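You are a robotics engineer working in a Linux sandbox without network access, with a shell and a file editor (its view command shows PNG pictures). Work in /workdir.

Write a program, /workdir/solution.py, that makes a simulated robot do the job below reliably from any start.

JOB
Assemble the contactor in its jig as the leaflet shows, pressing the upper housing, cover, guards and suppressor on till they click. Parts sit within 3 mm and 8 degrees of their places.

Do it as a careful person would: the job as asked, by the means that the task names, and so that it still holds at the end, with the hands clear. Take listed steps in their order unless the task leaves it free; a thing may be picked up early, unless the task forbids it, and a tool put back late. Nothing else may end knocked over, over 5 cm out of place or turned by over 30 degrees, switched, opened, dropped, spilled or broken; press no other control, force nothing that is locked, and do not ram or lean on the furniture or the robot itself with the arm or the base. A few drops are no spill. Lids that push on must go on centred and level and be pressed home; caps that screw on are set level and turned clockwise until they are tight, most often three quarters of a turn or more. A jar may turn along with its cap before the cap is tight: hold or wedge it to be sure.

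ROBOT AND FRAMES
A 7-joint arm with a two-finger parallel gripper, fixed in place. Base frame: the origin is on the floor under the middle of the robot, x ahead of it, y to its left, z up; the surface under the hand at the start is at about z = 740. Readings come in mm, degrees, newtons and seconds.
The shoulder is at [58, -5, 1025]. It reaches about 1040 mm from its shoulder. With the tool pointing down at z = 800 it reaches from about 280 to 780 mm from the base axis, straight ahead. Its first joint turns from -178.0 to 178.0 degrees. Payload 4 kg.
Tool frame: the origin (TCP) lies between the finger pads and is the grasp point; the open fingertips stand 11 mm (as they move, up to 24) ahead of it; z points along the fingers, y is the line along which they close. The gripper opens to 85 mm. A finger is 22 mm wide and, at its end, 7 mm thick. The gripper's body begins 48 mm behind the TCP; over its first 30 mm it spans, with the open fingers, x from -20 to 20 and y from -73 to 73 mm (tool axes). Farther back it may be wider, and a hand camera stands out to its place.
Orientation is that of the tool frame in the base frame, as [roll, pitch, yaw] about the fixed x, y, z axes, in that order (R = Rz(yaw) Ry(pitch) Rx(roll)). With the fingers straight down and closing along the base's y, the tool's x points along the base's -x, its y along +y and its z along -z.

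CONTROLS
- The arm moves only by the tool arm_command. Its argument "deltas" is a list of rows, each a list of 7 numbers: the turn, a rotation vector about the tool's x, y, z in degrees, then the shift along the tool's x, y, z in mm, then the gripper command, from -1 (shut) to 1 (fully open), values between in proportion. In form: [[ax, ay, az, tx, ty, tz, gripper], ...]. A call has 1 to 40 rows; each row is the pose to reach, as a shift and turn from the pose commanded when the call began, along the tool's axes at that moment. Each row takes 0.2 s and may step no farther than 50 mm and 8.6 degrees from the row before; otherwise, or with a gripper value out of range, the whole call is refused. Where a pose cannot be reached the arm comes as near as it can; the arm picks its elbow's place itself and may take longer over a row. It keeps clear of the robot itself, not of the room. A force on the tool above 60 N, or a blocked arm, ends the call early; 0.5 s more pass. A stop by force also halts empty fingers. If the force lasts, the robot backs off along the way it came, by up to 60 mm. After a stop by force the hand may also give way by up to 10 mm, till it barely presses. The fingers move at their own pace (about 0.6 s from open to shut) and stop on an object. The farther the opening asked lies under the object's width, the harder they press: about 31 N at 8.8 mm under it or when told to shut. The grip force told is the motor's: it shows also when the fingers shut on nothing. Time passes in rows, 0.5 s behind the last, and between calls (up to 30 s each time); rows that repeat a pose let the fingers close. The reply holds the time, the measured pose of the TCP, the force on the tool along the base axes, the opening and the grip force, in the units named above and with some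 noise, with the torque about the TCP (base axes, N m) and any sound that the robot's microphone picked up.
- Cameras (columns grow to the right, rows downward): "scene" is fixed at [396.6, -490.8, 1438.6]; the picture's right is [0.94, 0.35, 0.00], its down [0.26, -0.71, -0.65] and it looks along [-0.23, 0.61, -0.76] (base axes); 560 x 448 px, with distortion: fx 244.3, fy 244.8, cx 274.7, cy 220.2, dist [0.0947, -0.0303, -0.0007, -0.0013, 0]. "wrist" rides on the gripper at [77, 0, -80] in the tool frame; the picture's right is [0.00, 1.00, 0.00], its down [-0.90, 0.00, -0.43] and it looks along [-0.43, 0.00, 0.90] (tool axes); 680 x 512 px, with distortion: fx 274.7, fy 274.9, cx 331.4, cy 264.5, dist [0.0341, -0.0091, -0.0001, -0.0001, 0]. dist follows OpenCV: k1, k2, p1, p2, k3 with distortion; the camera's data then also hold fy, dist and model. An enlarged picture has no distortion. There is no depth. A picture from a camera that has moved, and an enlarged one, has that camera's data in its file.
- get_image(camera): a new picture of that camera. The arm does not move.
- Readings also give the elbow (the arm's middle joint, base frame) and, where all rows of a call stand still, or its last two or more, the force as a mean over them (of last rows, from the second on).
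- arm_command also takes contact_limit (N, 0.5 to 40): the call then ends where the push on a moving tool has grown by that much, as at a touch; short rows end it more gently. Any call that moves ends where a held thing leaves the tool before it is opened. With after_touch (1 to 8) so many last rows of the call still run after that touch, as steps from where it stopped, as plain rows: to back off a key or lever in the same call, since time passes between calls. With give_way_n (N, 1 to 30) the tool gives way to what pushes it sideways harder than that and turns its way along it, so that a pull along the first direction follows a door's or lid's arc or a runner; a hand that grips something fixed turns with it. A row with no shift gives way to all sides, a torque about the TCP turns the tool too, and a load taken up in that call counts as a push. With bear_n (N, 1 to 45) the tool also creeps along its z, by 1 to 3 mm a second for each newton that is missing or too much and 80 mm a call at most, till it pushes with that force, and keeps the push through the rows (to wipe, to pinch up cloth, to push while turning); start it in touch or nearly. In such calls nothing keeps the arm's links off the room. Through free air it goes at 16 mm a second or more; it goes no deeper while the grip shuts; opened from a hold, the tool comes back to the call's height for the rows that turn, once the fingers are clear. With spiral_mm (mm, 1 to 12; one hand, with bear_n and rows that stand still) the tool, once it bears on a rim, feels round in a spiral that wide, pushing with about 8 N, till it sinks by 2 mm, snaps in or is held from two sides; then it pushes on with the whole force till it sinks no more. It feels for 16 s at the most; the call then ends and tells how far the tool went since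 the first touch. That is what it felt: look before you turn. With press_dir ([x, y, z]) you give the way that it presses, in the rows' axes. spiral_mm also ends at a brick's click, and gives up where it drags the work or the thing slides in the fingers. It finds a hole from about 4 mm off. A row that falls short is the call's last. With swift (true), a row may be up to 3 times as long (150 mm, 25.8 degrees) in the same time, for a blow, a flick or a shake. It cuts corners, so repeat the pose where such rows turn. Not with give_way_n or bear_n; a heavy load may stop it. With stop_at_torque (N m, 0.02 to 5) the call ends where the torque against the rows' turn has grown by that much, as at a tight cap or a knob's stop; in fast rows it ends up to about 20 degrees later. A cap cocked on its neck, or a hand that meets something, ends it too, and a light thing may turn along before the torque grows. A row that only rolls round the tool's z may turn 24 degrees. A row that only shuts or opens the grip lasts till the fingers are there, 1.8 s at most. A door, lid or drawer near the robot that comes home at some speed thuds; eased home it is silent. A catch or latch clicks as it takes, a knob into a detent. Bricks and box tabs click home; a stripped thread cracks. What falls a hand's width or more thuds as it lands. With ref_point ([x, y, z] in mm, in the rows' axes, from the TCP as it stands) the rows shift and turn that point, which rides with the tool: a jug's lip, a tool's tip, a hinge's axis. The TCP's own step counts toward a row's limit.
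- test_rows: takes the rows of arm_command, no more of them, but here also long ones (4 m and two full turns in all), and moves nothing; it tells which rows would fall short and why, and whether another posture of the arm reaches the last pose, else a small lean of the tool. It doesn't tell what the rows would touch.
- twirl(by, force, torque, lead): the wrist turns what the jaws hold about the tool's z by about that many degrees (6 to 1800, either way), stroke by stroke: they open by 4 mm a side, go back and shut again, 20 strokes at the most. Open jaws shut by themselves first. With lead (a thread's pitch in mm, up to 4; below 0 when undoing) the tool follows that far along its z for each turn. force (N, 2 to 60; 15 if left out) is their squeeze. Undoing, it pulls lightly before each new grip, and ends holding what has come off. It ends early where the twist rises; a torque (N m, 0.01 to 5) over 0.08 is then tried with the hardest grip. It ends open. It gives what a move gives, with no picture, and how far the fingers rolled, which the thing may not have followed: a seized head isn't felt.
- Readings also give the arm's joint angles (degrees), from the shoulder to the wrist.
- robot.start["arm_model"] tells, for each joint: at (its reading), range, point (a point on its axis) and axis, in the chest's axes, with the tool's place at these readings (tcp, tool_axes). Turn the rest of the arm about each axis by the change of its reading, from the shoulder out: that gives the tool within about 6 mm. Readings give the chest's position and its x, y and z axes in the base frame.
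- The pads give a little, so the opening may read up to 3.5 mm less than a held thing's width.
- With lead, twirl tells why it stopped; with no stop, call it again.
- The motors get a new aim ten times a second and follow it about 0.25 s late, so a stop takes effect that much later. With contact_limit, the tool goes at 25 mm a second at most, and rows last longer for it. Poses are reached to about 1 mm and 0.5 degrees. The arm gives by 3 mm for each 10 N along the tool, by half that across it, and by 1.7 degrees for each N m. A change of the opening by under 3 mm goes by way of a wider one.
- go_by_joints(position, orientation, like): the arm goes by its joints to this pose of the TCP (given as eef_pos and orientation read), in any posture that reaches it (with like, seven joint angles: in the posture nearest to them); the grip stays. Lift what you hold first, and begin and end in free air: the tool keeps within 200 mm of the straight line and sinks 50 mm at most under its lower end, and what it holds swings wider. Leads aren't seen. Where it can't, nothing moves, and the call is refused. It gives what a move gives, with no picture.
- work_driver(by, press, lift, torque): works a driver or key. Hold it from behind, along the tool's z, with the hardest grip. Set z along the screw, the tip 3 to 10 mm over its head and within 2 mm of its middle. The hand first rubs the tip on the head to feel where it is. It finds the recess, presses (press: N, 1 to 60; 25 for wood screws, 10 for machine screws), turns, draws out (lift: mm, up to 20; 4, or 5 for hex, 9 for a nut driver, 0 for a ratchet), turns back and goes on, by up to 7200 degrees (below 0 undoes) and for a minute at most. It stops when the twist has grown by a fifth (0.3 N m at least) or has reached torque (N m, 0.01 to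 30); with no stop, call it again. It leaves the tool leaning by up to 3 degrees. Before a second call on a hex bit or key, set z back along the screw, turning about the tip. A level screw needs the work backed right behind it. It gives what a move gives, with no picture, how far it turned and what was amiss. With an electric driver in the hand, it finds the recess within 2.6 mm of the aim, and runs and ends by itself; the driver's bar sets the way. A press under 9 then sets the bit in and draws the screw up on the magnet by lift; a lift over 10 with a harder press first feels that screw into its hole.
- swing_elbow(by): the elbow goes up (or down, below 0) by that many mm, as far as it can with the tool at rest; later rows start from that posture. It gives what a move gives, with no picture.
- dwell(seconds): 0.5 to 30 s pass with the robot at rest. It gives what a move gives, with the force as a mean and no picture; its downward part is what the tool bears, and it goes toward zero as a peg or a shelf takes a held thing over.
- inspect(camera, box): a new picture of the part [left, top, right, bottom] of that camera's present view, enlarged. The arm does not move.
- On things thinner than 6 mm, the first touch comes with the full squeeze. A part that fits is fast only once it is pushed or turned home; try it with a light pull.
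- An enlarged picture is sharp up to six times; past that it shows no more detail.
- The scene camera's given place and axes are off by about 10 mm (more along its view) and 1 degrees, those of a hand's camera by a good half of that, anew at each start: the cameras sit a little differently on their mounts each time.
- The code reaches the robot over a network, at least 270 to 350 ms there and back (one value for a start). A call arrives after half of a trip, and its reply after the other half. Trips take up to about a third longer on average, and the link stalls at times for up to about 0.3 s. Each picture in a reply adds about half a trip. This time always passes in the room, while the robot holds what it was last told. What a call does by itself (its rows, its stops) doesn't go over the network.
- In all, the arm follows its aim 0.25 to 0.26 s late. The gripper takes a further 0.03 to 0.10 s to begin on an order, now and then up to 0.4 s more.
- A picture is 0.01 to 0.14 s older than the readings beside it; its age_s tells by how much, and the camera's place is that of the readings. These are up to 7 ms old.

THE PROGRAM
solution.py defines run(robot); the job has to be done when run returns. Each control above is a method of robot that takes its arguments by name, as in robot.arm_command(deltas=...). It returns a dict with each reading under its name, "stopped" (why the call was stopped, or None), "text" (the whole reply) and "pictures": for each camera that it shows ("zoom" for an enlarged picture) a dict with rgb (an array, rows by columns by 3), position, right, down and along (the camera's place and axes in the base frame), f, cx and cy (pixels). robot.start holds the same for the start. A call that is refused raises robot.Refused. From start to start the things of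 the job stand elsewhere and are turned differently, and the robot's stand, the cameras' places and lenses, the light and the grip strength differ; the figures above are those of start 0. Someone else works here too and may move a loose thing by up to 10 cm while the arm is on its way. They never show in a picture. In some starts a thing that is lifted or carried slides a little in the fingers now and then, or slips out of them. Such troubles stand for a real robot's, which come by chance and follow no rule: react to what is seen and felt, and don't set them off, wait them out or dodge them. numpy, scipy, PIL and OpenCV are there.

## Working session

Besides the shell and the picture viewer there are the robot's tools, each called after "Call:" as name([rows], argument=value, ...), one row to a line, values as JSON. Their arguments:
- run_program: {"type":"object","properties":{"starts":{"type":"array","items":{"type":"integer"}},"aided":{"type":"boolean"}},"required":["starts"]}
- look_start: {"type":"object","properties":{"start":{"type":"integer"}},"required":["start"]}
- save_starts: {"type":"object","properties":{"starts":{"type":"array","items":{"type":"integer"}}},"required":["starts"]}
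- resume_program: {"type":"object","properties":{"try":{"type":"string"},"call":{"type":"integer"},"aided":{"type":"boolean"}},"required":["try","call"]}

Start 0 reads:
clock: 0.0
eef_pos: [400.0, 145.8, 1045.6]
orientation: [179.9, 0.1, 180.0]
wrist_force: [0.6, 0.5, -0.4]
wrist_torque: [-0.01, 0.02, 0.02]
gripper_width: 85.2
grip_force: 0.0
joint angles: [-20.4, 16.2, -55.7, 95.3, 13.7, 75.8, 142.3]
elbow: [162.1, -46.0, 1431.5]
chest position: [0.1, 0.1, 1024.8]
chest axes: [[1.0, 0.0004, 0.0], [-0.0004, 1.0, 0.0], [0.0, 0.0, 1.0]]
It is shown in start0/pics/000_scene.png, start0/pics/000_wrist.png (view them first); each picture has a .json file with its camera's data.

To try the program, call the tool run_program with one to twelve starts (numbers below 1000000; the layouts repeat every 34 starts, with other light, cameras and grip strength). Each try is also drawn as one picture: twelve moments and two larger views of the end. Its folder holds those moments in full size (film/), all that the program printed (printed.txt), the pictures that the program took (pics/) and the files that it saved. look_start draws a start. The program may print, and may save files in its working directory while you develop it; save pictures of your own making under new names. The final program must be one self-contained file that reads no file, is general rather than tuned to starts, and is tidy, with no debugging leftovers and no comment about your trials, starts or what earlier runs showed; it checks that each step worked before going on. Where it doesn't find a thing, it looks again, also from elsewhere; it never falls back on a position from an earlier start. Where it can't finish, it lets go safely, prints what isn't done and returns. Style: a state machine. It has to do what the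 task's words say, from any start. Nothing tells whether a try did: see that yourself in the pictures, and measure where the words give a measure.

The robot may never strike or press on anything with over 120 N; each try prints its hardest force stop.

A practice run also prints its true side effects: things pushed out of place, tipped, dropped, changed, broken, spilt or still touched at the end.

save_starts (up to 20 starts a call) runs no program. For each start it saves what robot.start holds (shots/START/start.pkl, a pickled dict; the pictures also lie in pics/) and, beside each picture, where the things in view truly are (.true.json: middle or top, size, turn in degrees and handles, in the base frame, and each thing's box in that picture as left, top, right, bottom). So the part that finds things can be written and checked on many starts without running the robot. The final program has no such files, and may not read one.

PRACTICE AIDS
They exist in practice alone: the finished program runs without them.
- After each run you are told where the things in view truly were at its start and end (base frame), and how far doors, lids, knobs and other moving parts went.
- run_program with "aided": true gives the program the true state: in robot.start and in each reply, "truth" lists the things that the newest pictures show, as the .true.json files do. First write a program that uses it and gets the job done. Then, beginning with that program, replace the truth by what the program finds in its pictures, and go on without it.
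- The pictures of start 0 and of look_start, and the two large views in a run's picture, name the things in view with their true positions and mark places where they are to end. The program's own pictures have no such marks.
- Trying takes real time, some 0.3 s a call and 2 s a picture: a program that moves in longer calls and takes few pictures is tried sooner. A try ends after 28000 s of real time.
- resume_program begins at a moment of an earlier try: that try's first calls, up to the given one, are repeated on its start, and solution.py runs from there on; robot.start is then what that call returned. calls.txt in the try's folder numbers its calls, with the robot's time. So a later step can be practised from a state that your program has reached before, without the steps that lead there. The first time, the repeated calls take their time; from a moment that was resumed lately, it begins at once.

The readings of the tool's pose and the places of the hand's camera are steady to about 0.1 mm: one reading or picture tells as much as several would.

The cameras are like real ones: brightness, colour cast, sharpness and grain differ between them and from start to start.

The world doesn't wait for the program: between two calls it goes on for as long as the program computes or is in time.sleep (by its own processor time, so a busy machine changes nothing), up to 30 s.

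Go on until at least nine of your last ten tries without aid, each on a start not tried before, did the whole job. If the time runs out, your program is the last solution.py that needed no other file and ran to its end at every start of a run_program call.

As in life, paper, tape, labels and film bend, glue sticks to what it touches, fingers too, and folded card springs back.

```bash
cd /workdir; ls -laR . | head -50; cat start0/pics/*.json; nproc; free -g; python3 -c "import cv2, scipy, numpy; print(cv2.__version__, scipy.__version__, numpy.__version__)"; pip list 2>/dev/null
```

```text
.:
total 16
drwxr-xr-x  4 agent agent 4096 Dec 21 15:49 .
drwxr-xr-x 22 root  root  4096 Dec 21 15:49 ..
drwxr-xr-x  2 agent agent 4096 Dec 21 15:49 pics
drwxr-xr-x  3 agent agent 4096 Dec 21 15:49 start0

./pics:
total 8
drwxr-xr-x 2 agent agent 4096 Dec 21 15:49 .
drwxr-xr-x 4 agent agent 4096 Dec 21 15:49 ..

./start0:
total 12
drwxr-xr-x 3 agent agent 4096 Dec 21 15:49 .
drwxr-xr-x 4 agent agent 4096 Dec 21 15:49 ..
drwxr-xr-x 2 agent agent 4096 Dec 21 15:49 pics

./start0/pics:
total 792
drwxr-xr-x 2 agent agent   4096 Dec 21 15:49 .
drwxr-xr-x 3 agent agent   4096 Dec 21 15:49 ..
-rw-r--r-- 1 agent agent    276 Jan  1  1970 000_scene.json
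-rw-r--r-- 1 agent agent 354720 Jan  1  1970 000_scene.png
-rw-r--r-- 1 agent agent    269 Jan  1  1970 000_wrist.json
-rw-r--r-- 1 agent agent 435113 Jan  1  1970 000_wrist.png
{"position": [396.6, -490.8, 1438.6], "right": [0.9382, 0.3462, 0.0], "down": [0.2621, -0.7103, -0.6533], "along": [-0.2262, 0.6129, -0.7571], "f": 244.3, "cx": 274.7, "cy": 220.2, "fy": 244.8, "dist": [0.0947, -0.0303, -0.0007, -0.0013, 0], "model": "radial", "age_s": 0.128}{"position": [322.8, 146.0, 1125.7], "right": [0.0, 1.0, 0.0024], "down": [0.9021, -0.001, 0.4314], "along": [0.4313, 0.0022, -0.9021], "f": 274.7, "cx": 331.4, "cy": 264.5, "fy": 274.9, "dist": [0.0341, -0.0091, -0.0001, -0.0001, 0], "model": "radial", "age_s": 0.112}2
               total        used        free      shared  buff/cache   available
Mem:               3           0           3           0           0           3
Swap:              0           0           0
4.12.0 1.16.1 2.3.5
```

View /workdir/start0/pics/000_scene.png

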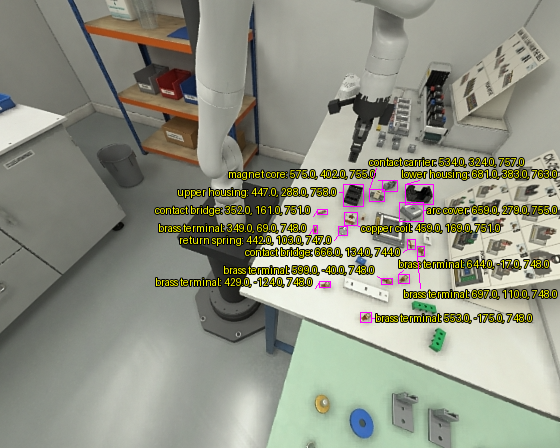

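View /workdir/start0/pics/000_wrist.png

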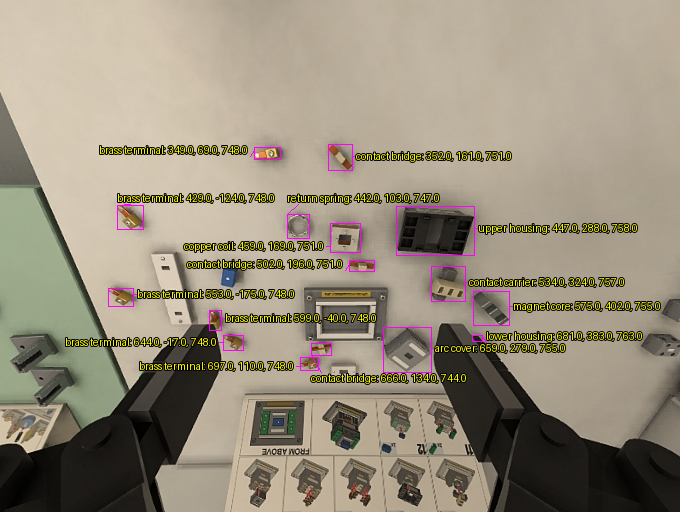

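Call:
save_starts(starts=[0,1,2,3,4,5,6,7,8,9,10,11,12,13,14,15,16,17,18,19])

```text
shots/0: start.pkl, pics/000_scene.true.json, pics/000_wrist.true.json
shots/1: start.pkl, pics/000_scene.true.json, pics/000_wrist.true.json
shots/2: start.pkl, pics/000_scene.true.json, pics/000_wrist.true.json
shots/3: start.pkl, pics/000_scene.true.json, pics/000_wrist.true.json
shots/4: start.pkl, pics/000_scene.true.json, pics/000_wrist.true.json
shots/5: start.pkl, pics/000_scene.true.json, pics/000_wrist.true.json
shots/6: start.pkl, pics/000_scene.true.json, pics/000_wrist.true.json
shots/7: start.pkl, pics/000_scene.true.json, pics/000_wrist.true.json
shots/8: start.pkl, pics/000_scene.true.json, pics/000_wrist.true.json
shots/9: start.pkl, pics/000_scene.true.json, pics/000_wrist.true.json
shots/10: start.pkl, pics/000_scene.true.json, pics/000_wrist.true.json
shots/11: start.pkl, pics/000_scene.true.json, pics/000_wrist.true.json
shots/12: start.pkl, pics/000_scene.true.json, pics/000_wrist.true.json
shots/13: start.pkl, pics/000_scene.true.json, pics/000_wrist.true.json
shots/14: start.pkl, pics/000_scene.true.json, pics/000_wrist.true.json
shots/15: start.pkl, pics/000_scene.true.json, pics/000_wrist.true.json
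shots/16: start.pkl, pics/000_scene.true.json, pics/000_wrist.true.json
shots/17: start.pkl, pics/000_scene.true.json, pics/000_wrist.true.json
shots/18: start.pkl, pics/000_scene.true.json, pics/000_wrist.true.json
shots/19: start.pkl, pics/000_scene.true.json, pics/000_wrist.true.json
```

Call:
look_start(start=1)

```text
clock: 0.0
eef_pos: [317.6, -332.3, 1037.5]
orientation: [180.0, 0.0, 180.0]
wrist_force: [0.0, 0.5, -1.0]
wrist_torque: [-0.01, 0.02, 0.01]
gripper_width: 85.1
grip_force: 0.0
joint angles: [-51.7, 16.1, 0.9, 89.0, -0.3, 74.9, -127.3]
elbow: [126.7, -93.1, 1429.5]
chest position: [-0.1, 0.1, 1024.8]
chest axes: [[1.0, 0.0, 0.0], [0.0, 1.0, 0.0], [0.0, 0.0, 1.0]]
pictures: runs/002_start1/pics/000_scene.png, runs/002_start1/pics/000_wrist.png
```

```bash
cd /workdir; ls -R shots/0 runs; cat shots/0/pics/000_scene.true.json; echo; cat shots/0/pics/000_wrist.true.json; python3 -c "
import pickle
d=pickle.load(open('shots/0/start.pkl','rb'))
for k,v in d.items():
    if k!='pictures': print(k,':',v)
    else:
        for c,p in v.items(): print(c,{a:(b if a!='rgb' else b.shape) for a,b in p.items()})
"
```

```text
runs:
002_start1

runs/002_start1:
pics

runs/002_start1/pics:
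000_scene.json
000_scene.png
000_wrist.json
000_wrist.png

shots/0:
pics
start.pkl

shots/0/pics:
000_scene.json
000_scene.png
000_scene.true.json
000_wrist.json
000_wrist.png
000_wrist.true.json
{"time_s": 0.0, "things": [{"name": "lower housing", "centre": [681.0, 383.0, 763.0], "size": [76.0, 54.0, 46.0], "yaw": -169.0, "tilt": 0, "foot_top_z": [740.0, 786.0], "box": [405, 184, 433, 204]}, {"name": "magnet core", "centre": [575.0, 402.0, 755.0], "size": [52.0, 16.0, 30.0], "yaw": 48.0, "tilt": 0, "foot_top_z": [740.0, 770.0], "box": [382, 180, 397, 191]}, {"name": "copper coil", "centre": [459.0, 169.0, 751.0], "size": [34.0, 38.0, 23.0], "yaw": 175.0, "tilt": 0, "foot_top_z": [740.0, 763.0], "box": [344, 212, 357, 225]}, {"name": "return spring", "centre": [442.0, 103.0, 747.0], "size": [32.0, 32.0, 14.0], "yaw": 30.0, "tilt": 0, "foot_top_z": [740.0, 754.0], "box": [338, 226, 347, 235]}, {"name": "contact carrier", "centre": [534.0, 324.0, 757.0], "size": [52.0, 42.0, 33.0], "yaw": -13.0, "tilt": 0, "foot_top_z": [740.0, 773.0], "box": [369, 189, 384, 201]}, {"name": "brass terminal", "centre": [349.0, 69.0, 748.0], "size": [30.0, 11.0, 17.0], "yaw": 99.0, "tilt": 0, "foot_top_z": [740.0, 757.0], "box": [313, 225, 317, 233]}, {"name": "brass terminal", "centre": [429.0, -124.0, 748.0], "size": [30.0, 11.0, 17.0], "yaw": 33.0, "tilt": 0, "foot_top_z": [740.0, 757.0], "box": [319, 281, 330, 287]}, {"name": "brass terminal", "centre": [599.0, -40.0, 748.0], "size": [30.0, 11.0, 17.0], "yaw": 5.0, "tilt": 0, "foot_top_z": [740.0, 757.0], "box": [381, 278, 392, 284]}, {"name": "brass terminal", "centre": [644.0, -17.0, 748.0], "size": [30.0, 11.0, 17.0], "yaw": 52.0, "tilt": 0, "foot_top_z": [740.0, 757.0], "box": [398, 274, 409, 283]}, {"name": "brass terminal", "centre":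 [697.0, 110.0, 748.0], "size": [30.0, 11.0, 17.0], "yaw": 106.0, "tilt": 0, "foot_top_z": [740.0, 757.0], "box": [417, 246, 424, 256]}, {"name": "brass terminal", "centre": [553.0, -175.0, 748.0], "size": [30.0, 11.0, 17.0], "yaw": 49.0, "tilt": 0, "foot_top_z": [740.0, 757.0], "box": [360, 312, 371, 322]}, {"name": "contact bridge", "centre": [502.0, 196.0, 751.0], "size": [36.0, 8.0, 22.0], "yaw": 82.0, "tilt": 0, "foot_top_z": [740.0, 762.0]}, {"name": "contact bridge", "centre": [352.0, 161.0, 751.0], "size": [36.0, 8.0, 22.0], "yaw": 45.0, "tilt": 0, "foot_top_z": [740.0, 762.0], "box": [317, 209, 327, 214]}, {"name": "contact bridge", "centre": [666.0, 134.0, 744.0], "size": [36.0, 8.0, 22.0], "yaw": 102.0, "tilt": 90, "foot_top_z": [740.0, 748.0], "box": [407, 239, 415, 249]}, {"name": "upper housing", "centre": [447.0, 288.0, 758.0], "size": [90.0, 54.0, 36.0], "yaw": 86.0, "tilt": 0, "foot_top_z": [740.0, 776.0], "box": [343, 184, 363, 206]}, {"name": "arc cover", "centre": [659.0, 279.0, 755.0], "size": [50.0, 54.0, 30.0], "yaw": -132.0, "tilt": 0, "foot_top_z": [740.0, 770.0], "box": [399, 202, 423, 221]}]}
{"time_s": 0.0, "things": [{"name": "lower housing", "centre": [681.0, 383.0, 763.0], "size": [76.0, 54.0, 46.0], "yaw": -169.0, "tilt": 0, "foot_top_z": [740.0, 786.0], "box": [472, 335, 482, 341]}, {"name": "magnet core", "centre": [575.0, 402.0, 755.0], "size": [52.0, 16.0, 30.0], "yaw": 48.0, "tilt": 0, "foot_top_z": [740.0, 770.0], "box": [473, 291, 509, 325]}, {"name": "copper coil", "centre": [459.0, 169.0, 751.0], "size": [34.0, 38.0, 23.0], "yaw": 175.0, "tilt": 0, "foot_top_z": [740.0, 763.0], "box": [330, 223, 360, 252]}, {"name": "return spring", "centre": [442.0, 103.0, 747.0], "size": [32.0, 32.0, 14.0], "yaw": 30.0, "tilt": 0, "foot_top_z":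 [740.0, 754.0], "box": [287, 214, 309, 238]}, {"name": "contact carrier", "centre": [534.0, 324.0, 757.0], "size": [52.0, 42.0, 33.0], "yaw": -13.0, "tilt": 0, "foot_top_z": [740.0, 773.0], "box": [431, 266, 465, 301]}, {"name": "brass terminal", "centre": [349.0, 69.0, 748.0], "size": [30.0, 11.0, 17.0], "yaw": 99.0, "tilt": 0, "foot_top_z": [740.0, 757.0], "box": [254, 147, 280, 159]}, {"name": "brass terminal", "centre": [429.0, -124.0, 748.0], "size": [30.0, 11.0, 17.0], "yaw": 33.0, "tilt": 0, "foot_top_z": [740.0, 757.0], "box": [117, 205, 143, 229]}, {"name": "brass terminal", "centre": [599.0, -40.0, 748.0], "size": [30.0, 11.0, 17.0], "yaw": 5.0, "tilt": 0, "foot_top_z": [740.0, 757.0], "box": [209, 310, 221, 330]}, {"name": "brass terminal", "centre": [644.0, -17.0, 748.0], "size": [30.0, 11.0, 17.0], "yaw": 52.0, "tilt": 0, "foot_top_z": [740.0, 757.0], "box": [223, 335, 243, 350]}, {"name": "brass terminal", "centre": [697.0, 110.0, 748.0], "size": [30.0, 11.0, 17.0], "yaw": 106.0, "tilt": 0, "foot_top_z": [740.0, 757.0], "box": [300, 357, 318, 370]}, {"name": "brass terminal", "centre": [553.0, -175.0, 748.0], "size": [30.0, 11.0, 17.0], "yaw": 49.0, "tilt": 0, "foot_top_z": [740.0, 757.0], "box": [108, 288, 133, 306]}, {"name": "contact bridge", "centre": [502.0, 196.0, 751.0], "size": [36.0, 8.0, 22.0], "yaw": 82.0, "tilt": 0, "foot_top_z": [740.0, 762.0], "box": [349, 260, 374, 271]}, {"name": "contact bridge", "centre": [352.0, 161.0, 751.0], "size": [36.0, 8.0, 22.0], "yaw": 45.0, "tilt": 0, "foot_top_z": [740.0, 762.0], "box": [328, 144, 352, 170]}, {"name": "contact bridge", "centre": [666.0, 134.0, 744.0], "size": [36.0, 8.0, 22.0], "yaw": 102.0, "tilt": 90, "foot_top_z": [740.0, 748.0], "box": [311, 343, 331, 355]}, {"name": "upper housing", "centre":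 [447.0, 288.0, 758.0], "size": [90.0, 54.0, 36.0], "yaw": 86.0, "tilt": 0, "foot_top_z": [740.0, 776.0], "box": [396, 206, 474, 255]}, {"name": "arc cover", "centre": [659.0, 279.0, 755.0], "size": [50.0, 54.0, 30.0], "yaw": -132.0, "tilt": 0, "foot_top_z": [740.0, 770.0], "box": [383, 327, 431, 372]}]}stopped : None
text : clock: 0.0
eef_pos: [400.0, 145.8, 1045.6]
orientation: [179.9, 0.1, 180.0]
wrist_force: [0.6, 0.5, -0.4]
wrist_torque: [-0.01, 0.02, 0.02]
gripper_width: 85.2
grip_force: 0.0
joint angles: [-20.4, 16.2, -55.7, 95.3, 13.7, 75.8, 142.3]
elbow: [162.1, -46.0, 1431.5]
chest position: [0.1, 0.1, 1024.8]
chest axes: [[1.0, 0.0004, 0.0], [-0.0004, 1.0, 0.0], [0.0, 0.0, 1.0]]
clock : 0.0
eef_pos : [400.0, 145.8, 1045.6]
orientation : [179.9, 0.1, 180.0]
wrist_force : [0.6, 0.5, -0.4]
wrist_torque : [-0.01, 0.02, 0.02]
gripper_width : 85.2
grip_force : 0.0
joint angles : [-20.4, 16.2, -55.7, 95.3, 13.7, 75.8, 142.3]
elbow : [162.1, -46.0, 1431.5]
chest position : [0.1, 0.1, 1024.8]
chest axes : [[1.0, 0.0004, 0.0], [-0.0004, 1.0, 0.0], [0.0, 0.0, 1.0]]
scene {'position': array([ 396.6, -490.8, 1438.6]), 'right': array([0.9382, 0.3462, 0.    ]), 'down': array([ 0.2621, -0.7103, -0.6533]), 'along': array([-0.2262,  0.6129, -0.7571]), 'f': 244.3, 'cx': 274.7, 'cy': 220.2, 'fy': 244.8, 'dist': array([ 0.0947, -0.0303, -0.0007, -0.0013,  0.    ]), 'model': 'radial', 'age_s': 0.128, 'rgb': (448, 560, 3)}
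wrist {'position': array([ 322.8,  146. , 1125.7]), 'right': array([0.    , 1.    , 0.0024]), 'down': array([ 0.9021, -0.001 ,  0.4314]), 'along': array([ 0.4313,  0.0022, -0.9021]), 'f': 274.7, 'cx': 331.4, 'cy': 264.5, 'fy': 274.9, 'dist': array([ 0.0341, -0.0091, -0.0001, -0.0001,  0.    ]), 'model': 'radial', 'age_s': 0.112, 'rgb': (512, 680, 3)}
arm_model : {'at': [-20.37, 16.16, -55.73, 95.27, 13.71, 75.78, 142.31], 'range': [[-175.0, 175.0], [-126.0, 126.0], [-175.0, 175.0], [2.0, 145.0], [-175.0, 175.0], [-117.0, 117.0], [-175.0, 175.0]], 'point': [[60.0, 0.0, -128.4], [58.1, -5.0, 0.0], [110.8, -31.4, 202.1], [162.2, -46.7, 405.6], [318.6, 82.0, 356.2], [399.8, 145.0, 330.3], [399.9, 145.3, 162.8]], 'axis': [[0.0, 0.0, 1.0], [0.3481, 0.9375, 0.0], [-0.2609, 0.0969, -0.9605], [-0.5481, 0.8042, 0.23], [-0.7674, -0.5929, 0.2442], [-0.6114, 0.7914, 0.0002], [-0.0011, -0.0011, 1.0]], 'slides': [False, False, False, False, False, False, False], 'tcp': [400.0, 145.5, 20.8], 'tool_axes': [[-1.0, 0.0, -0.0011], [0.0, 1.0, 0.0011], [0.0011, 0.0011, -1.0]]}
```

View /workdir/runs/002_start1/pics/000_scene.png

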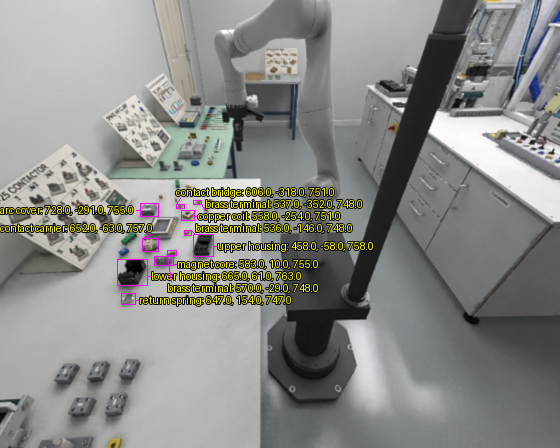

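View /workdir/runs/002_start1/pics/000_wrist.png

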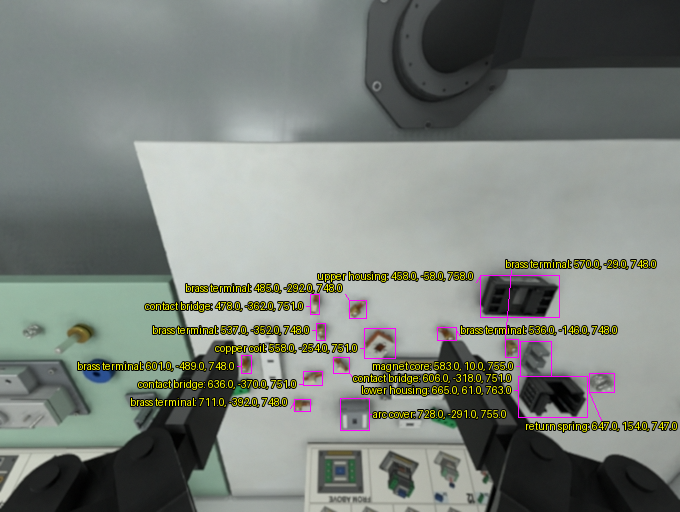

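```bash
mkdir -p /workdir/dev; cd /workdir; cat > dev/base.py <<'EOF'
import numpy as np, cv2, math, pickle
from scipy.spatial.transform import Rotation as Rot

def rpy2R(o): return Rot.from_euler('xyz', o, degrees=True).as_matrix()
def Rz(a):
    a=math.radians(a); c,s=math.cos(a),math.sin(a)
    return np.array([[c,-s,0],[s,c,0],[0,0,1.]])
def Ry(a):
    a=math.radians(a); c,s=math.cos(a),math.sin(a)
    return np.array([[c,0,s],[0,1,0],[-s,0,c]])
def Rx(a):
    a=math.radians(a); c,s=math.cos(a),math.sin(a)
    return np.array([[1,0,0],[0,c,-s],[0,s,c]])
DOWN=np.diag([-1.,1,-1])
class Arm:
    def __init__(s,robot):
        s.r=robot; s.last=robot.start
        s.p=np.array(robot.start['eef_pos'],float); s.R=rpy2R(robot.start['orientation']); s.g=1.0
    def move(s,p,R=None,g=None,step=40,astep=8,hold=0,**kw):
        R=s.R if R is None else R; g=s.g if g is None else g
        p=np.array(p,float)
        d=s.R.T@(p-s.p); rv=Rot.from_matrix(s.R.T@R).as_rotvec(degrees=True)
        n=max(1,int(math.ceil(max(np.linalg.norm(d)/step,np.linalg.norm(rv)/astep))))
        rows=[list(rv*i/n)+list(d*i/n)+[g] for i in range(1,n+1)]
        rows+= [rows[-1]]*hold
        r=s.r.arm_command(deltas=[[float(v) for v in x] for x in rows],**kw)
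        s.p,s.R,s.g=p,R,g; s.last=r
        return r
EOF
cat dev/base.py > solution.py; cat >> solution.py <<'EOF'
def run(robot):
    a=Arm(robot)
    r=a.move([650,150,950],DOWN@Ry(0))
    print(r['text']); print(r.keys(), r['pictures'].keys())
    r=a.move([720,150,950],Ry(-25)@DOWN)
    print(r['text'])
    r=robot.get_image(camera='wrist')
    print(r['text'])
    for box in ([170,128,510,384],[170,128,340,256],[340,128,510,256],[170,256,340,384],[340,256,510,384]):
        r=robot.inspect(camera='wrist',box=box)
        print(r['text'], {k:(v if k!='rgb' else v.shape) for k,v in r['pictures']['zoom'].items()})
EOF
```

```text
(no output)
```

Call:
run_program(starts=[0], aided=true)

```text
start 0: the program ran to its end; ended at 8 s after 8 calls; force stops 0; side effects: none; picture: runs/003_start0/film.png
truly, at the start (base frame, mm): lower housing middle [681.0, 383.0, 763.0], turned -169.0 degrees; magnet core middle [575.0, 402.0, 755.0], turned 48.0 degrees; copper coil middle [459.0, 169.0, 751.0], turned 175.0 degrees; return spring middle [442.0, 103.0, 747.0], turned 30.0 degrees; contact carrier middle [534.0, 324.0, 757.0], turned -13.0 degrees; brass terminal middle [349.0, 69.0, 748.0], turned 99.0 degrees; brass terminal middle [429.0, -124.0, 748.0], turned 33.0 degrees; brass terminal middle [599.0, -40.0, 748.0], turned 5.0 degrees; brass terminal middle [644.0, -17.0, 748.0], turned 52.0 degrees; brass terminal middle [697.0, 110.0, 748.0], turned 106.0 degrees; brass terminal middle [553.0, -175.0, 748.0], turned 49.0 degrees; contact bridge middle [502.0, 196.0, 751.0], turned 82.0 degrees; contact bridge middle [352.0, 161.0, 751.0], turned 45.0 degrees; contact bridge middle [666.0, 134.0, 744.0], turned 102.0 degrees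; upper housing middle [447.0, 288.0, 758.0], turned 86.0 degrees; arc cover middle [659.0, 279.0, 755.0], turned -132.0 degrees
truly, at the end (base frame, mm): lower housing middle [681.0, 383.0, 763.0], turned -169.0 degrees; magnet core middle [575.0, 402.0, 755.0], turned 48.0 degrees; copper coil middle [459.0, 169.0, 751.0], turned 175.0 degrees; return spring middle [442.0, 103.0, 747.0], turned 30.0 degrees; contact carrier middle [534.0, 324.0, 757.0], turned -13.0 degrees; brass terminal middle [349.0, 69.0, 748.0], turned 99.0 degrees; brass terminal middle [429.0, -124.0, 748.0], turned 33.0 degrees; brass terminal middle [599.0, -40.0, 748.0], turned 5.0 degrees; brass terminal middle [644.0, -17.0, 748.0], turned 52.0 degrees; brass terminal middle [697.0, 110.0, 748.0], turned 106.0 degrees; brass terminal middle [553.0, -175.0, 748.0], turned 49.0 degrees; contact bridge middle [352.0, 161.0, 751.0], turned 45.0 degrees; contact bridge middle [666.0, 134.0, 744.0], turned 102.0 degrees; upper housing middle [447.0, 288.0, 758.0], turned 86.0 degrees; arc cover middle [659.0, 279.0, 755.0], turned -132.0 degrees; finger guard middle [729.0, -161.0, 749.0], turned -18.0 degrees
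rque: [-0.04, -0.04, 0.02]
gripper_width: 85.2
grip_force: 0.0
joint angles: [-2.5, 51.3, -42.7, 54.6, 32.0, 84.0, 148.8]
elbow: [385.5, -21.1, 1292.0]
joints allow a turn about the tool's z of: [360.0, -30.0]
chest position: [0.1, 0.1, 1024.8]
chest axes: [[1.0, 0.0, 0.0], [0.0, 1.0, 0.0], [0.0, 0.0, 1.0]]
dict_keys(['stopped', 'text', 'clock', 'eef_pos', 'orientation', 'wrist_force', 'wrist_torque', 'gripper_width', 'grip_force', 'joint angles', 'elbow', "joints allow a turn about the tool's z of", 'chest position', 'chest axes', 'truth', 'pictures']) dict_keys([])
clock: 3.9
eef_pos: [719.3, 148.5, 949.0]
orientation: [179.9, 24.8, -180.0]
wrist_force: [0.0, 0.5, 0.2]
wrist_torque: [-0.02, -0.03, 0.01]
gripper_width: 85.2
grip_force: 0.1
joint angles: [-4.0, 43.9, -37.9, 74.0, 44.6, 51.3, 136.5]
elbow: [348.0, -27.4, 1327.2]
joints allow a turn about the tool's z of: [360.0, -50.0]
chest position: [0.1, 0.1, 1024.8]
chest axes: [[1.0, 0.0, 0.0], [0.0, 1.0, 0.0], [0.0, 0.0, 1.0]]
taken
2.02 times; it has an f, cx and cy of its own {'position': array([615.8, 148.6, 989.4]), 'right': array([5.0e-04, 1.0e+00, 3.1e-03]), 'down': array([ 0.6369, -0.0027,  0.7709]), 'along': array([ 0.7709,  0.0016, -0.6369]), 'f': 554.9, 'cx': 323.1, 'cy': 273.3, 'age_s': 0.119, 'rgb': (513, 680, 3)}
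4.04 times; it has an f, cx and cy of its own {'position': array([615.8, 148.6, 989.3]), 'right': array([4.0e-04, 1.0e+00, 3.2e-03]), 'down': array([ 0.6371, -0.0027,  0.7708]), 'along': array([ 0.7708,  0.0016, -0.6371]), 'f': 1110.1, 'cx': 645.2, 'cy': 547.0, 'age_s': 0.131, 'rgb': (513, 680, 3)}
4.04 times; it has an f, cx and cy of its own {'position': array([615.8, 148.6, 989.3]), 'right': array([5.0e-04, 1.0e+00, 3.1e-03]), 'down': array([ 0.6371, -0.0027,  0.7707]), 'along': array([ 0.7707,  0.0016, -0.6371]), 'f': 1110.1, 'cx': -33.7, 'cy': 546.9, 'age_s': 0.124, 'rgb': (513, 680, 3)}
4.03 times; it has an f, cx and cy of its own {'position': array([615.8, 148.6, 989.3]), 'right': array([5.0e-04, 1.0e+00, 3.2e-03]), 'down': array([ 0.6371, -0.0028,  0.7708]), 'along': array([ 0.7708,  0.0016, -0.6371]), 'f': 1108.0, 'cx': 644.6, 'cy': 34.2, 'age_s': 0.112, 'rgb': (513, 680, 3)}
4.03 times; it has an f, cx and cy of its own {'position': array([615.8, 148.6, 989.3]), 'right': array([4.0e-04, 1.0e+00, 3.2e-03]), 'down': array([ 0.6371, -0.0028,  0.7708]), 'along': array([ 0.7708,  0.0016, -0.6371]), 'f': 1108.0, 'cx': -33.0, 'cy': 34.2, 'age_s': 0.125, 'rgb': (513, 680, 3)}
```

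```bash
cd /workdir; ls -R runs/003_start0; cat runs/003_start0/calls.txt
```

```text
runs/003_start0:
calls.txt
film
film.png
pics
printed.txt
solution.py

runs/003_start0/film:
00_0s.png
01_0s.png
02_0s.png
03_6s.png
04_6s.png
05_6s.png
06_6s.png
07_6s.png
08_6s.png
09_8s.png
10_8s.png
11_8s.png

runs/003_start0/pics:
000_scene.json
000_scene.png
000_wrist.json
000_wrist.png
003_wrist.json
003_wrist.png
004_zoom.json
004_zoom.png
005_zoom.json
005_zoom.png
007_zoom.json
007_zoom.png
008_zoom.json
008_zoom.png
009_zoom.json
009_zoom.png
1 2.2 s arm_command
2 3.9 s arm_command
3 4.3 s get_image
4 5.0 s inspect
5 5.5 s inspect
6 6.1 s inspect
7 6.7 s inspect
8 7.3 s inspect
```

View /workdir/runs/003_start0/film.png

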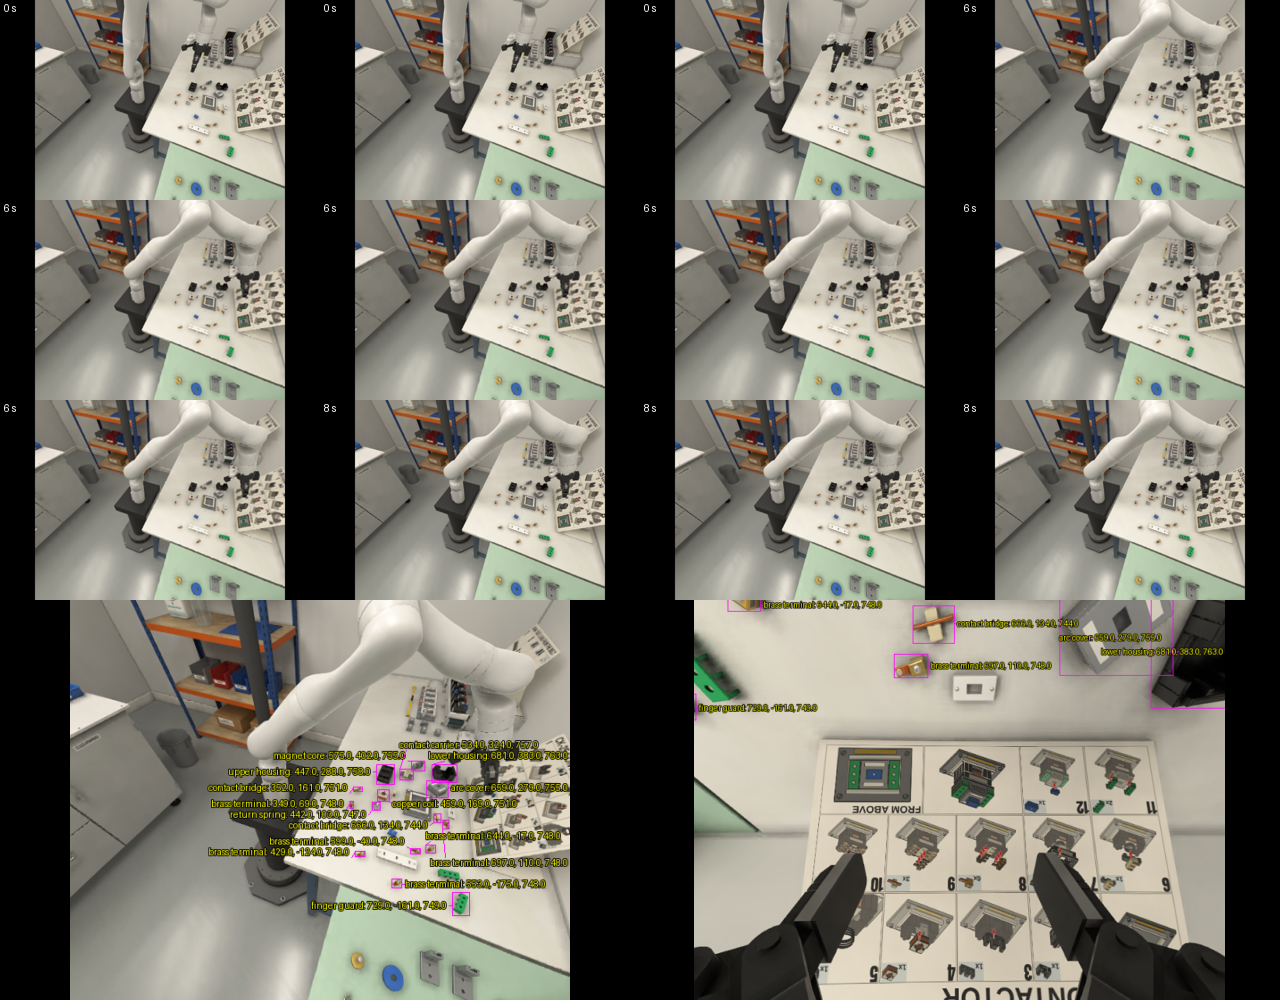

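```bash
cd /workdir; cat dev/base.py > solution.py; cat >> solution.py <<'EOF'
def run(robot):
    a=Arm(robot)
    r=a.move([650,150,1050],DOWN@Ry(0))
    r=a.move([760,150,1080],Ry(-45)@DOWN)
    r=robot.get_image(camera='wrist')
    print(r['text'])
    pickle.dump(r['pictures']['wrist'],open('w.pkl','wb'))
    for y in (60,145,230):
      for x in (160,270,380):
        r=robot.inspect(camera='wrist',box=[x,y,x+130,y+98])
EOF
```

```text
(no output)
```

Call:
run_program(starts=[0])

```text
start 0: the program ran to its end; ended at 10 s after 12 calls; force stops 0; side effects: none; picture: runs/004_start0/film.png
truly, at the start (base frame, mm): lower housing middle [681.0, 383.0, 763.0], turned -169.0 degrees; magnet core middle [575.0, 402.0, 755.0], turned 48.0 degrees; copper coil middle [459.0, 169.0, 751.0], turned 175.0 degrees; return spring middle [442.0, 103.0, 747.0], turned 30.0 degrees; contact carrier middle [534.0, 324.0, 757.0], turned -13.0 degrees; brass terminal middle [349.0, 69.0, 748.0], turned 99.0 degrees; brass terminal middle [429.0, -124.0, 748.0], turned 33.0 degrees; brass terminal middle [599.0, -40.0, 748.0], turned 5.0 degrees; brass terminal middle [644.0, -17.0, 748.0], turned 52.0 degrees; brass terminal middle [697.0, 110.0, 748.0], turned 106.0 degrees; brass terminal middle [553.0, -175.0, 748.0], turned 49.0 degrees; contact bridge middle [502.0, 196.0, 751.0], turned 82.0 degrees; contact bridge middle [352.0, 161.0, 751.0], turned 45.0 degrees; contact bridge middle [666.0, 134.0, 744.0], turned 102.0 degrees; upper housing middle [447.0, 288.0, 758.0], turned 86.0 degrees; arc cover middle [659.0, 279.0, 755.0], turned -132.0 degrees
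truly, at the end (base frame, mm): lower housing middle [681.0, 383.0, 763.0], turned -169.0 degrees; magnet core middle [575.0, 402.0, 755.0], turned 48.0 degrees; copper coil middle [459.0, 169.0, 751.0], turned 175.0 degrees; return spring middle [442.0, 103.0, 747.0], turned 30.0 degrees; contact carrier middle [534.0, 324.0, 757.0], turned -13.0 degrees; brass terminal middle [349.0, 69.0, 748.0], turned 99.0 degrees; brass terminal middle [429.0, -124.0, 748.0], turned 33.0 degrees; brass terminal middle [599.0, -40.0, 748.0], turned 5.0 degrees; brass terminal middle [644.0, -17.0, 748.0], turned 52.0 degrees; brass terminal middle [697.0, 110.0, 748.0], turned 106.0 degrees; brass terminal middle [553.0, -175.0, 748.0], turned 49.0 degrees; contact bridge middle [352.0, 161.0, 751.0], turned 45.0 degrees; contact bridge middle [666.0, 134.0, 744.0], turned 102.0 degrees; upper housing middle [447.0, 288.0, 758.0], turned 86.0 degrees; arc cover middle [659.0, 279.0, 755.0], turned -132.0 degrees; finger guard middle [729.0, -161.0, 749.0], turned -18.0 degrees
taken
```

```bash
cd /workdir; ls -R runs/004_start0; python3 -c "
import cv2,glob,numpy as np
fs=sorted(glob.glob('runs/004_start0/pics/*zoom.png'))
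ims=[cv2.imread(f) for f in fs]
print([i.shape for i in ims])
m=np.vstack([np.hstack([i[:510,:676] for i in ims[k*3:k*3+3]]) for k in range(3)])
cv2.imwrite('pics/leaf.png',m[::-1,::-1])
"
```

```text
runs/004_start0:
calls.txt
film
film.png
pics
printed.txt
solution.py
w.pkl

runs/004_start0/film:
00_0s.png
01_0s.png
02_0s.png
03_6s.png
04_6s.png
05_6s.png
06_6s.png
07_6s.png
08_6s.png
09_10s.png
10_10s.png
11_10s.png

runs/004_start0/pics:
000_scene.json
000_scene.png
000_wrist.json
000_wrist.png
003_wrist.json
003_wrist.png
004_zoom.json
004_zoom.png
006_zoom.json
006_zoom.png
007_zoom.json
007_zoom.png
008_zoom.json
008_zoom.png
009_zoom.json
009_zoom.png
010_zoom.json
010_zoom.png
011_zoom.json
011_zoom.png
012_zoom.json
012_zoom.png
013_zoom.json
013_zoom.png
[(513, 680, 3), (513, 680, 3), (513, 680, 3), (513, 680, 3), (513, 680, 3), (513, 680, 3), (513, 680, 3), (513, 680, 3), (513, 680, 3)]
```

View /workdir/pics/leaf.png

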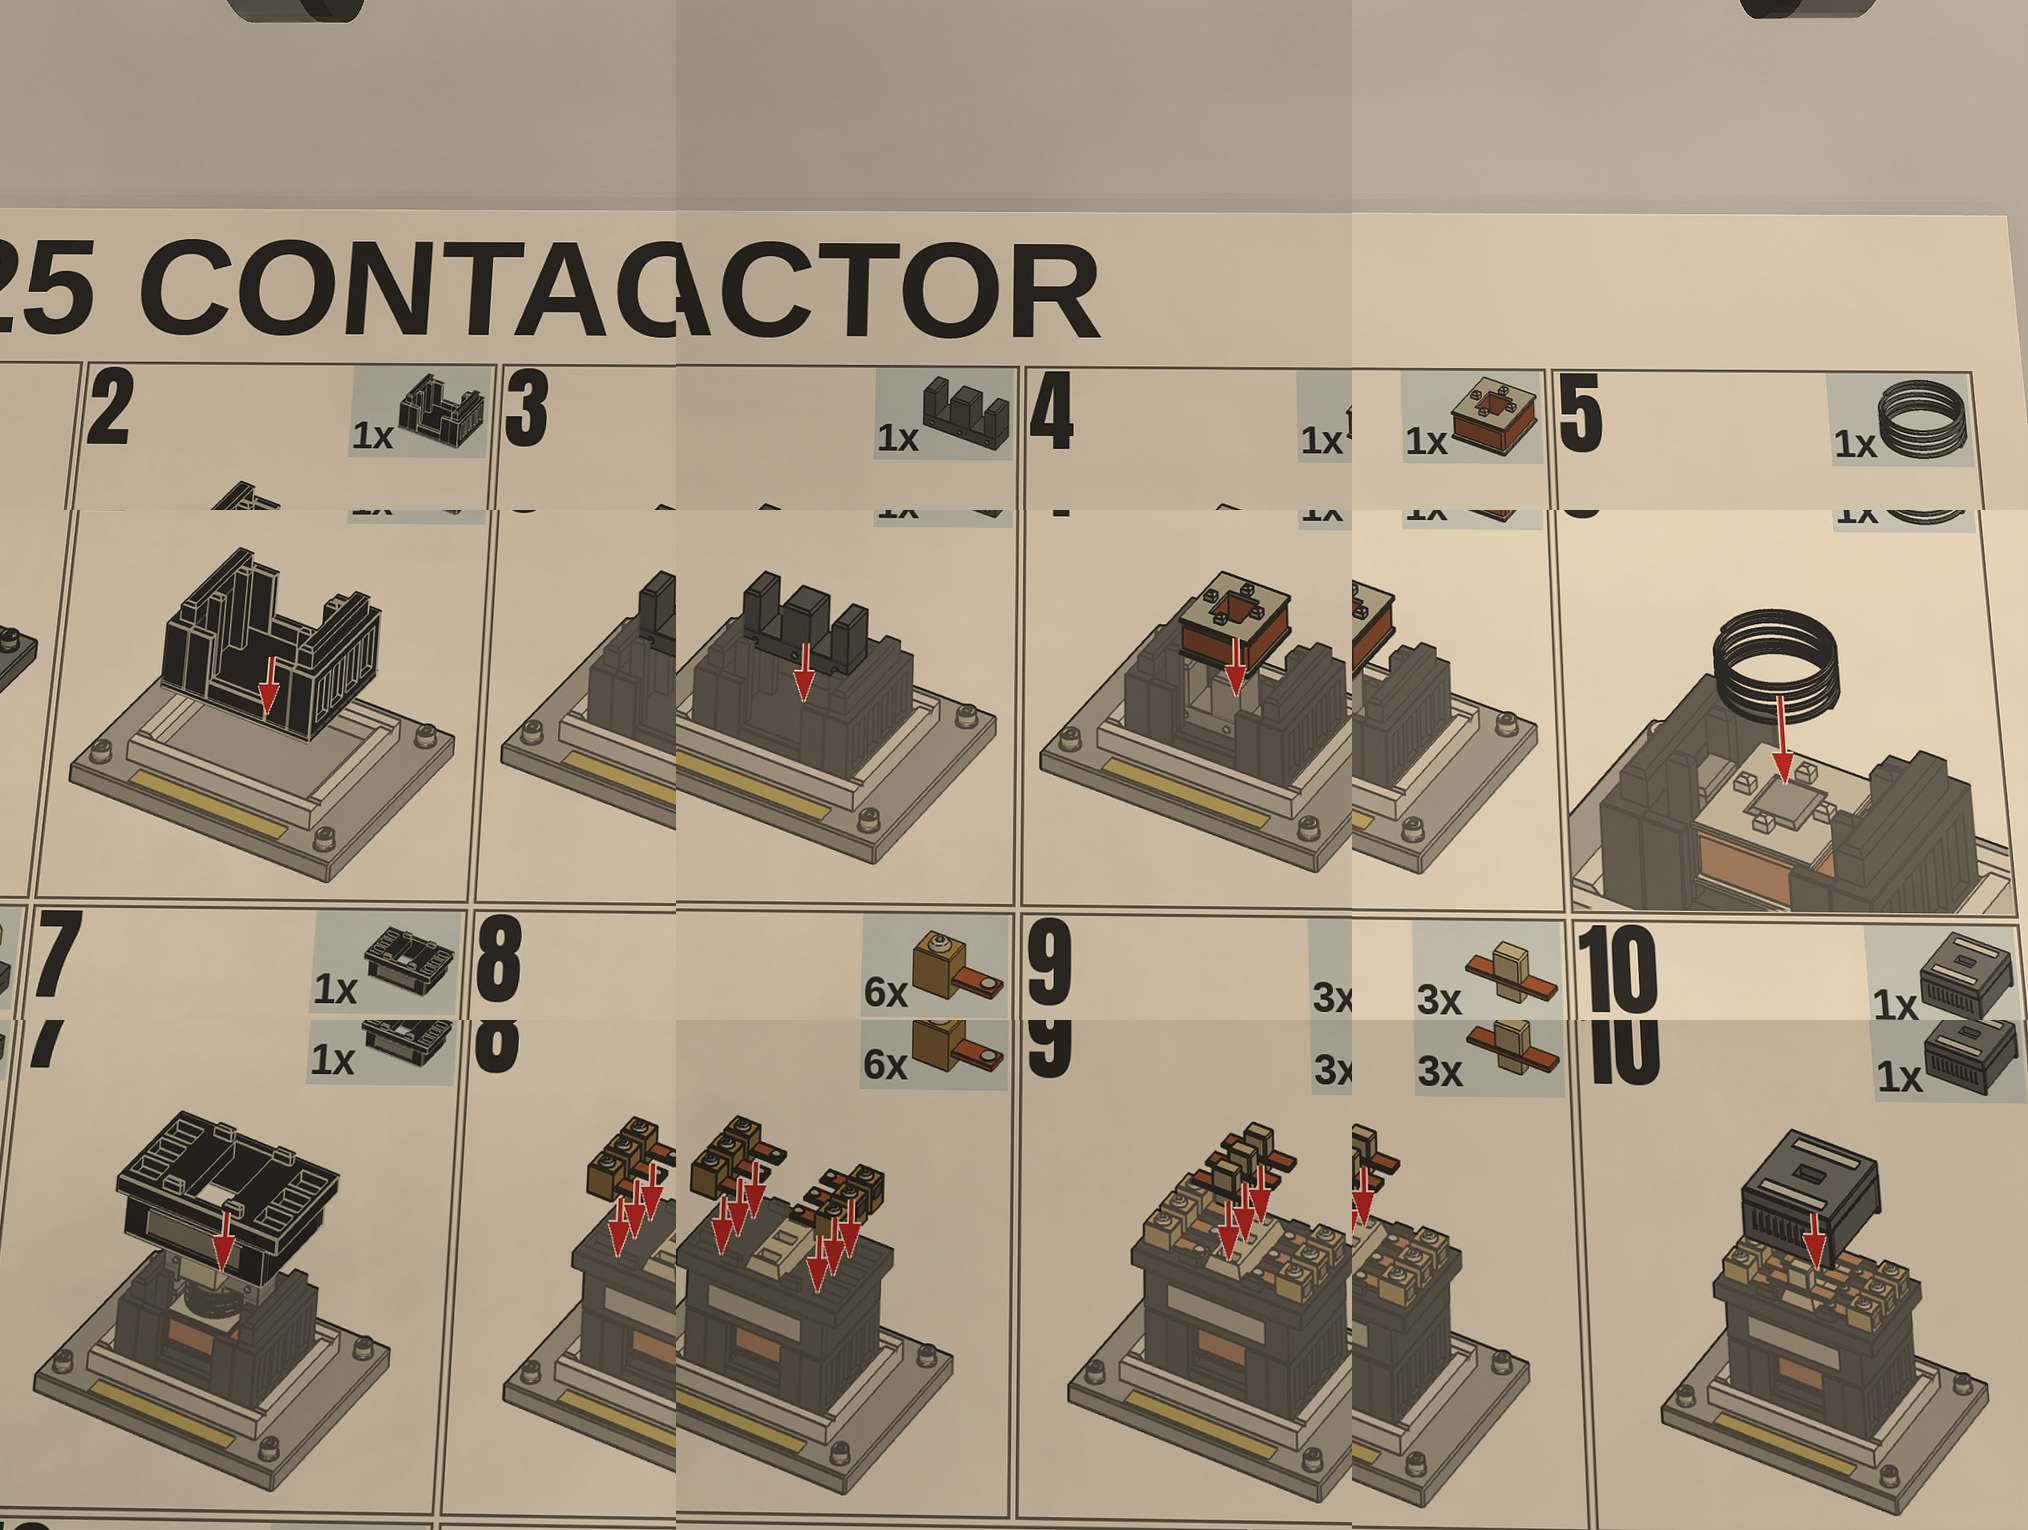

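```bash
cd /workdir; cat dev/base.py > solution.py; cat >> solution.py <<'EOF'
def run(robot):
    a=Arm(robot)
    r=a.move([650,150,1050],DOWN@Ry(0))
    r=a.move([760,150,1080],Ry(-45)@DOWN)
    for y in (60,145):
        r=robot.inspect(camera='wrist',box=[460,y,590,y+98])
    r=a.move([740,150,1000],Ry(-35)@DOWN)
    r=robot.get_image(camera='wrist')
    for x in (100,200,300,400,480):
        r=robot.inspect(camera='wrist',box=[x,60,x+150,60+113])
EOF
```

```text
(no output)
```

Call:
run_program(starts=[0], aided=true)

```text
start 0: the program ran to its end; ended at 11 s after 11 calls; force stops 0; side effects: none; picture: runs/005_start0/film.png
truly, at the start (base frame, mm): lower housing middle [681.0, 383.0, 763.0], turned -169.0 degrees; magnet core middle [575.0, 402.0, 755.0], turned 48.0 degrees; copper coil middle [459.0, 169.0, 751.0], turned 175.0 degrees; return spring middle [442.0, 103.0, 747.0], turned 30.0 degrees; contact carrier middle [534.0, 324.0, 757.0], turned -13.0 degrees; brass terminal middle [349.0, 69.0, 748.0], turned 99.0 degrees; brass terminal middle [429.0, -124.0, 748.0], turned 33.0 degrees; brass terminal middle [599.0, -40.0, 748.0], turned 5.0 degrees; brass terminal middle [644.0, -17.0, 748.0], turned 52.0 degrees; brass terminal middle [697.0, 110.0, 748.0], turned 106.0 degrees; brass terminal middle [553.0, -175.0, 748.0], turned 49.0 degrees; contact bridge middle [502.0, 196.0, 751.0], turned 82.0 degrees; contact bridge middle [352.0, 161.0, 751.0], turned 45.0 degrees; contact bridge middle [666.0, 134.0, 744.0], turned 102.0 degrees; upper housing middle [447.0, 288.0, 758.0], turned 86.0 degrees; arc cover middle [659.0, 279.0, 755.0], turned -132.0 degrees
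truly, at the end (base frame, mm): lower housing middle [681.0, 383.0, 763.0], turned -169.0 degrees; magnet core middle [575.0, 402.0, 755.0], turned 48.0 degrees; copper coil middle [459.0, 169.0, 751.0], turned 175.0 degrees; return spring middle [442.0, 103.0, 747.0], turned 30.0 degrees; contact carrier middle [534.0, 324.0, 757.0], turned -13.0 degrees; brass terminal middle [349.0, 69.0, 748.0], turned 99.0 degrees; brass terminal middle [429.0, -124.0, 748.0], turned 33.0 degrees; brass terminal middle [599.0, -40.0, 748.0], turned 5.0 degrees; brass terminal middle [644.0, -17.0, 748.0], turned 52.0 degrees; brass terminal middle [697.0, 110.0, 748.0], turned 106.0 degrees; brass terminal middle [553.0, -175.0, 748.0], turned 49.0 degrees; contact bridge middle [352.0, 161.0, 751.0], turned 45.0 degrees; contact bridge middle [666.0, 134.0, 744.0], turned 102.0 degrees; upper housing middle [447.0, 288.0, 758.0], turned 86.0 degrees; arc cover middle [659.0, 279.0, 755.0], turned -132.0 degrees; finger guard middle [729.0, -161.0, 749.0], turned -18.0 degrees
```

```bash
cd /workdir; cat > dev/mont.py <<'EOF'
import cv2,glob,sys,numpy as np
def mont(ims,cols=3,flip=False,scale=1.0,labels=None):
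    H=max(i.shape[0] for i in ims); W=max(i.shape[1] for i in ims)
    out=np.zeros((H*((len(ims)+cols-1)//cols),W*cols,3),np.uint8)
    for k,i in enumerate(ims):
        if flip: i=i[::-1,::-1]
        i=np.ascontiguousarray(i)
        if labels: cv2.putText(i,labels[k],(5,22),0,0.7,(0,0,255),2)
        out[k//cols*H:k//cols*H+i.shape[0],k%cols*W:k%cols*W+i.shape[1]]=i
    if scale!=1: out=cv2.resize(out,None,fx=scale,fy=scale,interpolation=cv2.INTER_AREA)
    return out
if __name__=='__main__':
    import argparse
    ap=argparse.ArgumentParser(); ap.add_argument('out'); ap.add_argument('files',nargs='+'); ap.add_argument('-c',type=int,default=3); ap.add_argument('-f',action='store_true'); ap.add_argument('-s',type=float,default=1); ap.add_argument('-g',type=float,default=1)
    a=ap.parse_args()
    ims=[cv2.imread(f) for f in a.files]
    if a.g!=1: ims=[(255*(i/255.)**a.g).astype(np.uint8) for i in ims]
    cv2.imwrite(a.out,mont(ims,a.c,a.f,a.s,[f.split('/')[-1][:-4] for f in a.files]))
EOF
python3 dev/mont.py pics/m.png runs/005_start0/pics/*zoom.png -f -c 3
```

```text
(no output)
```

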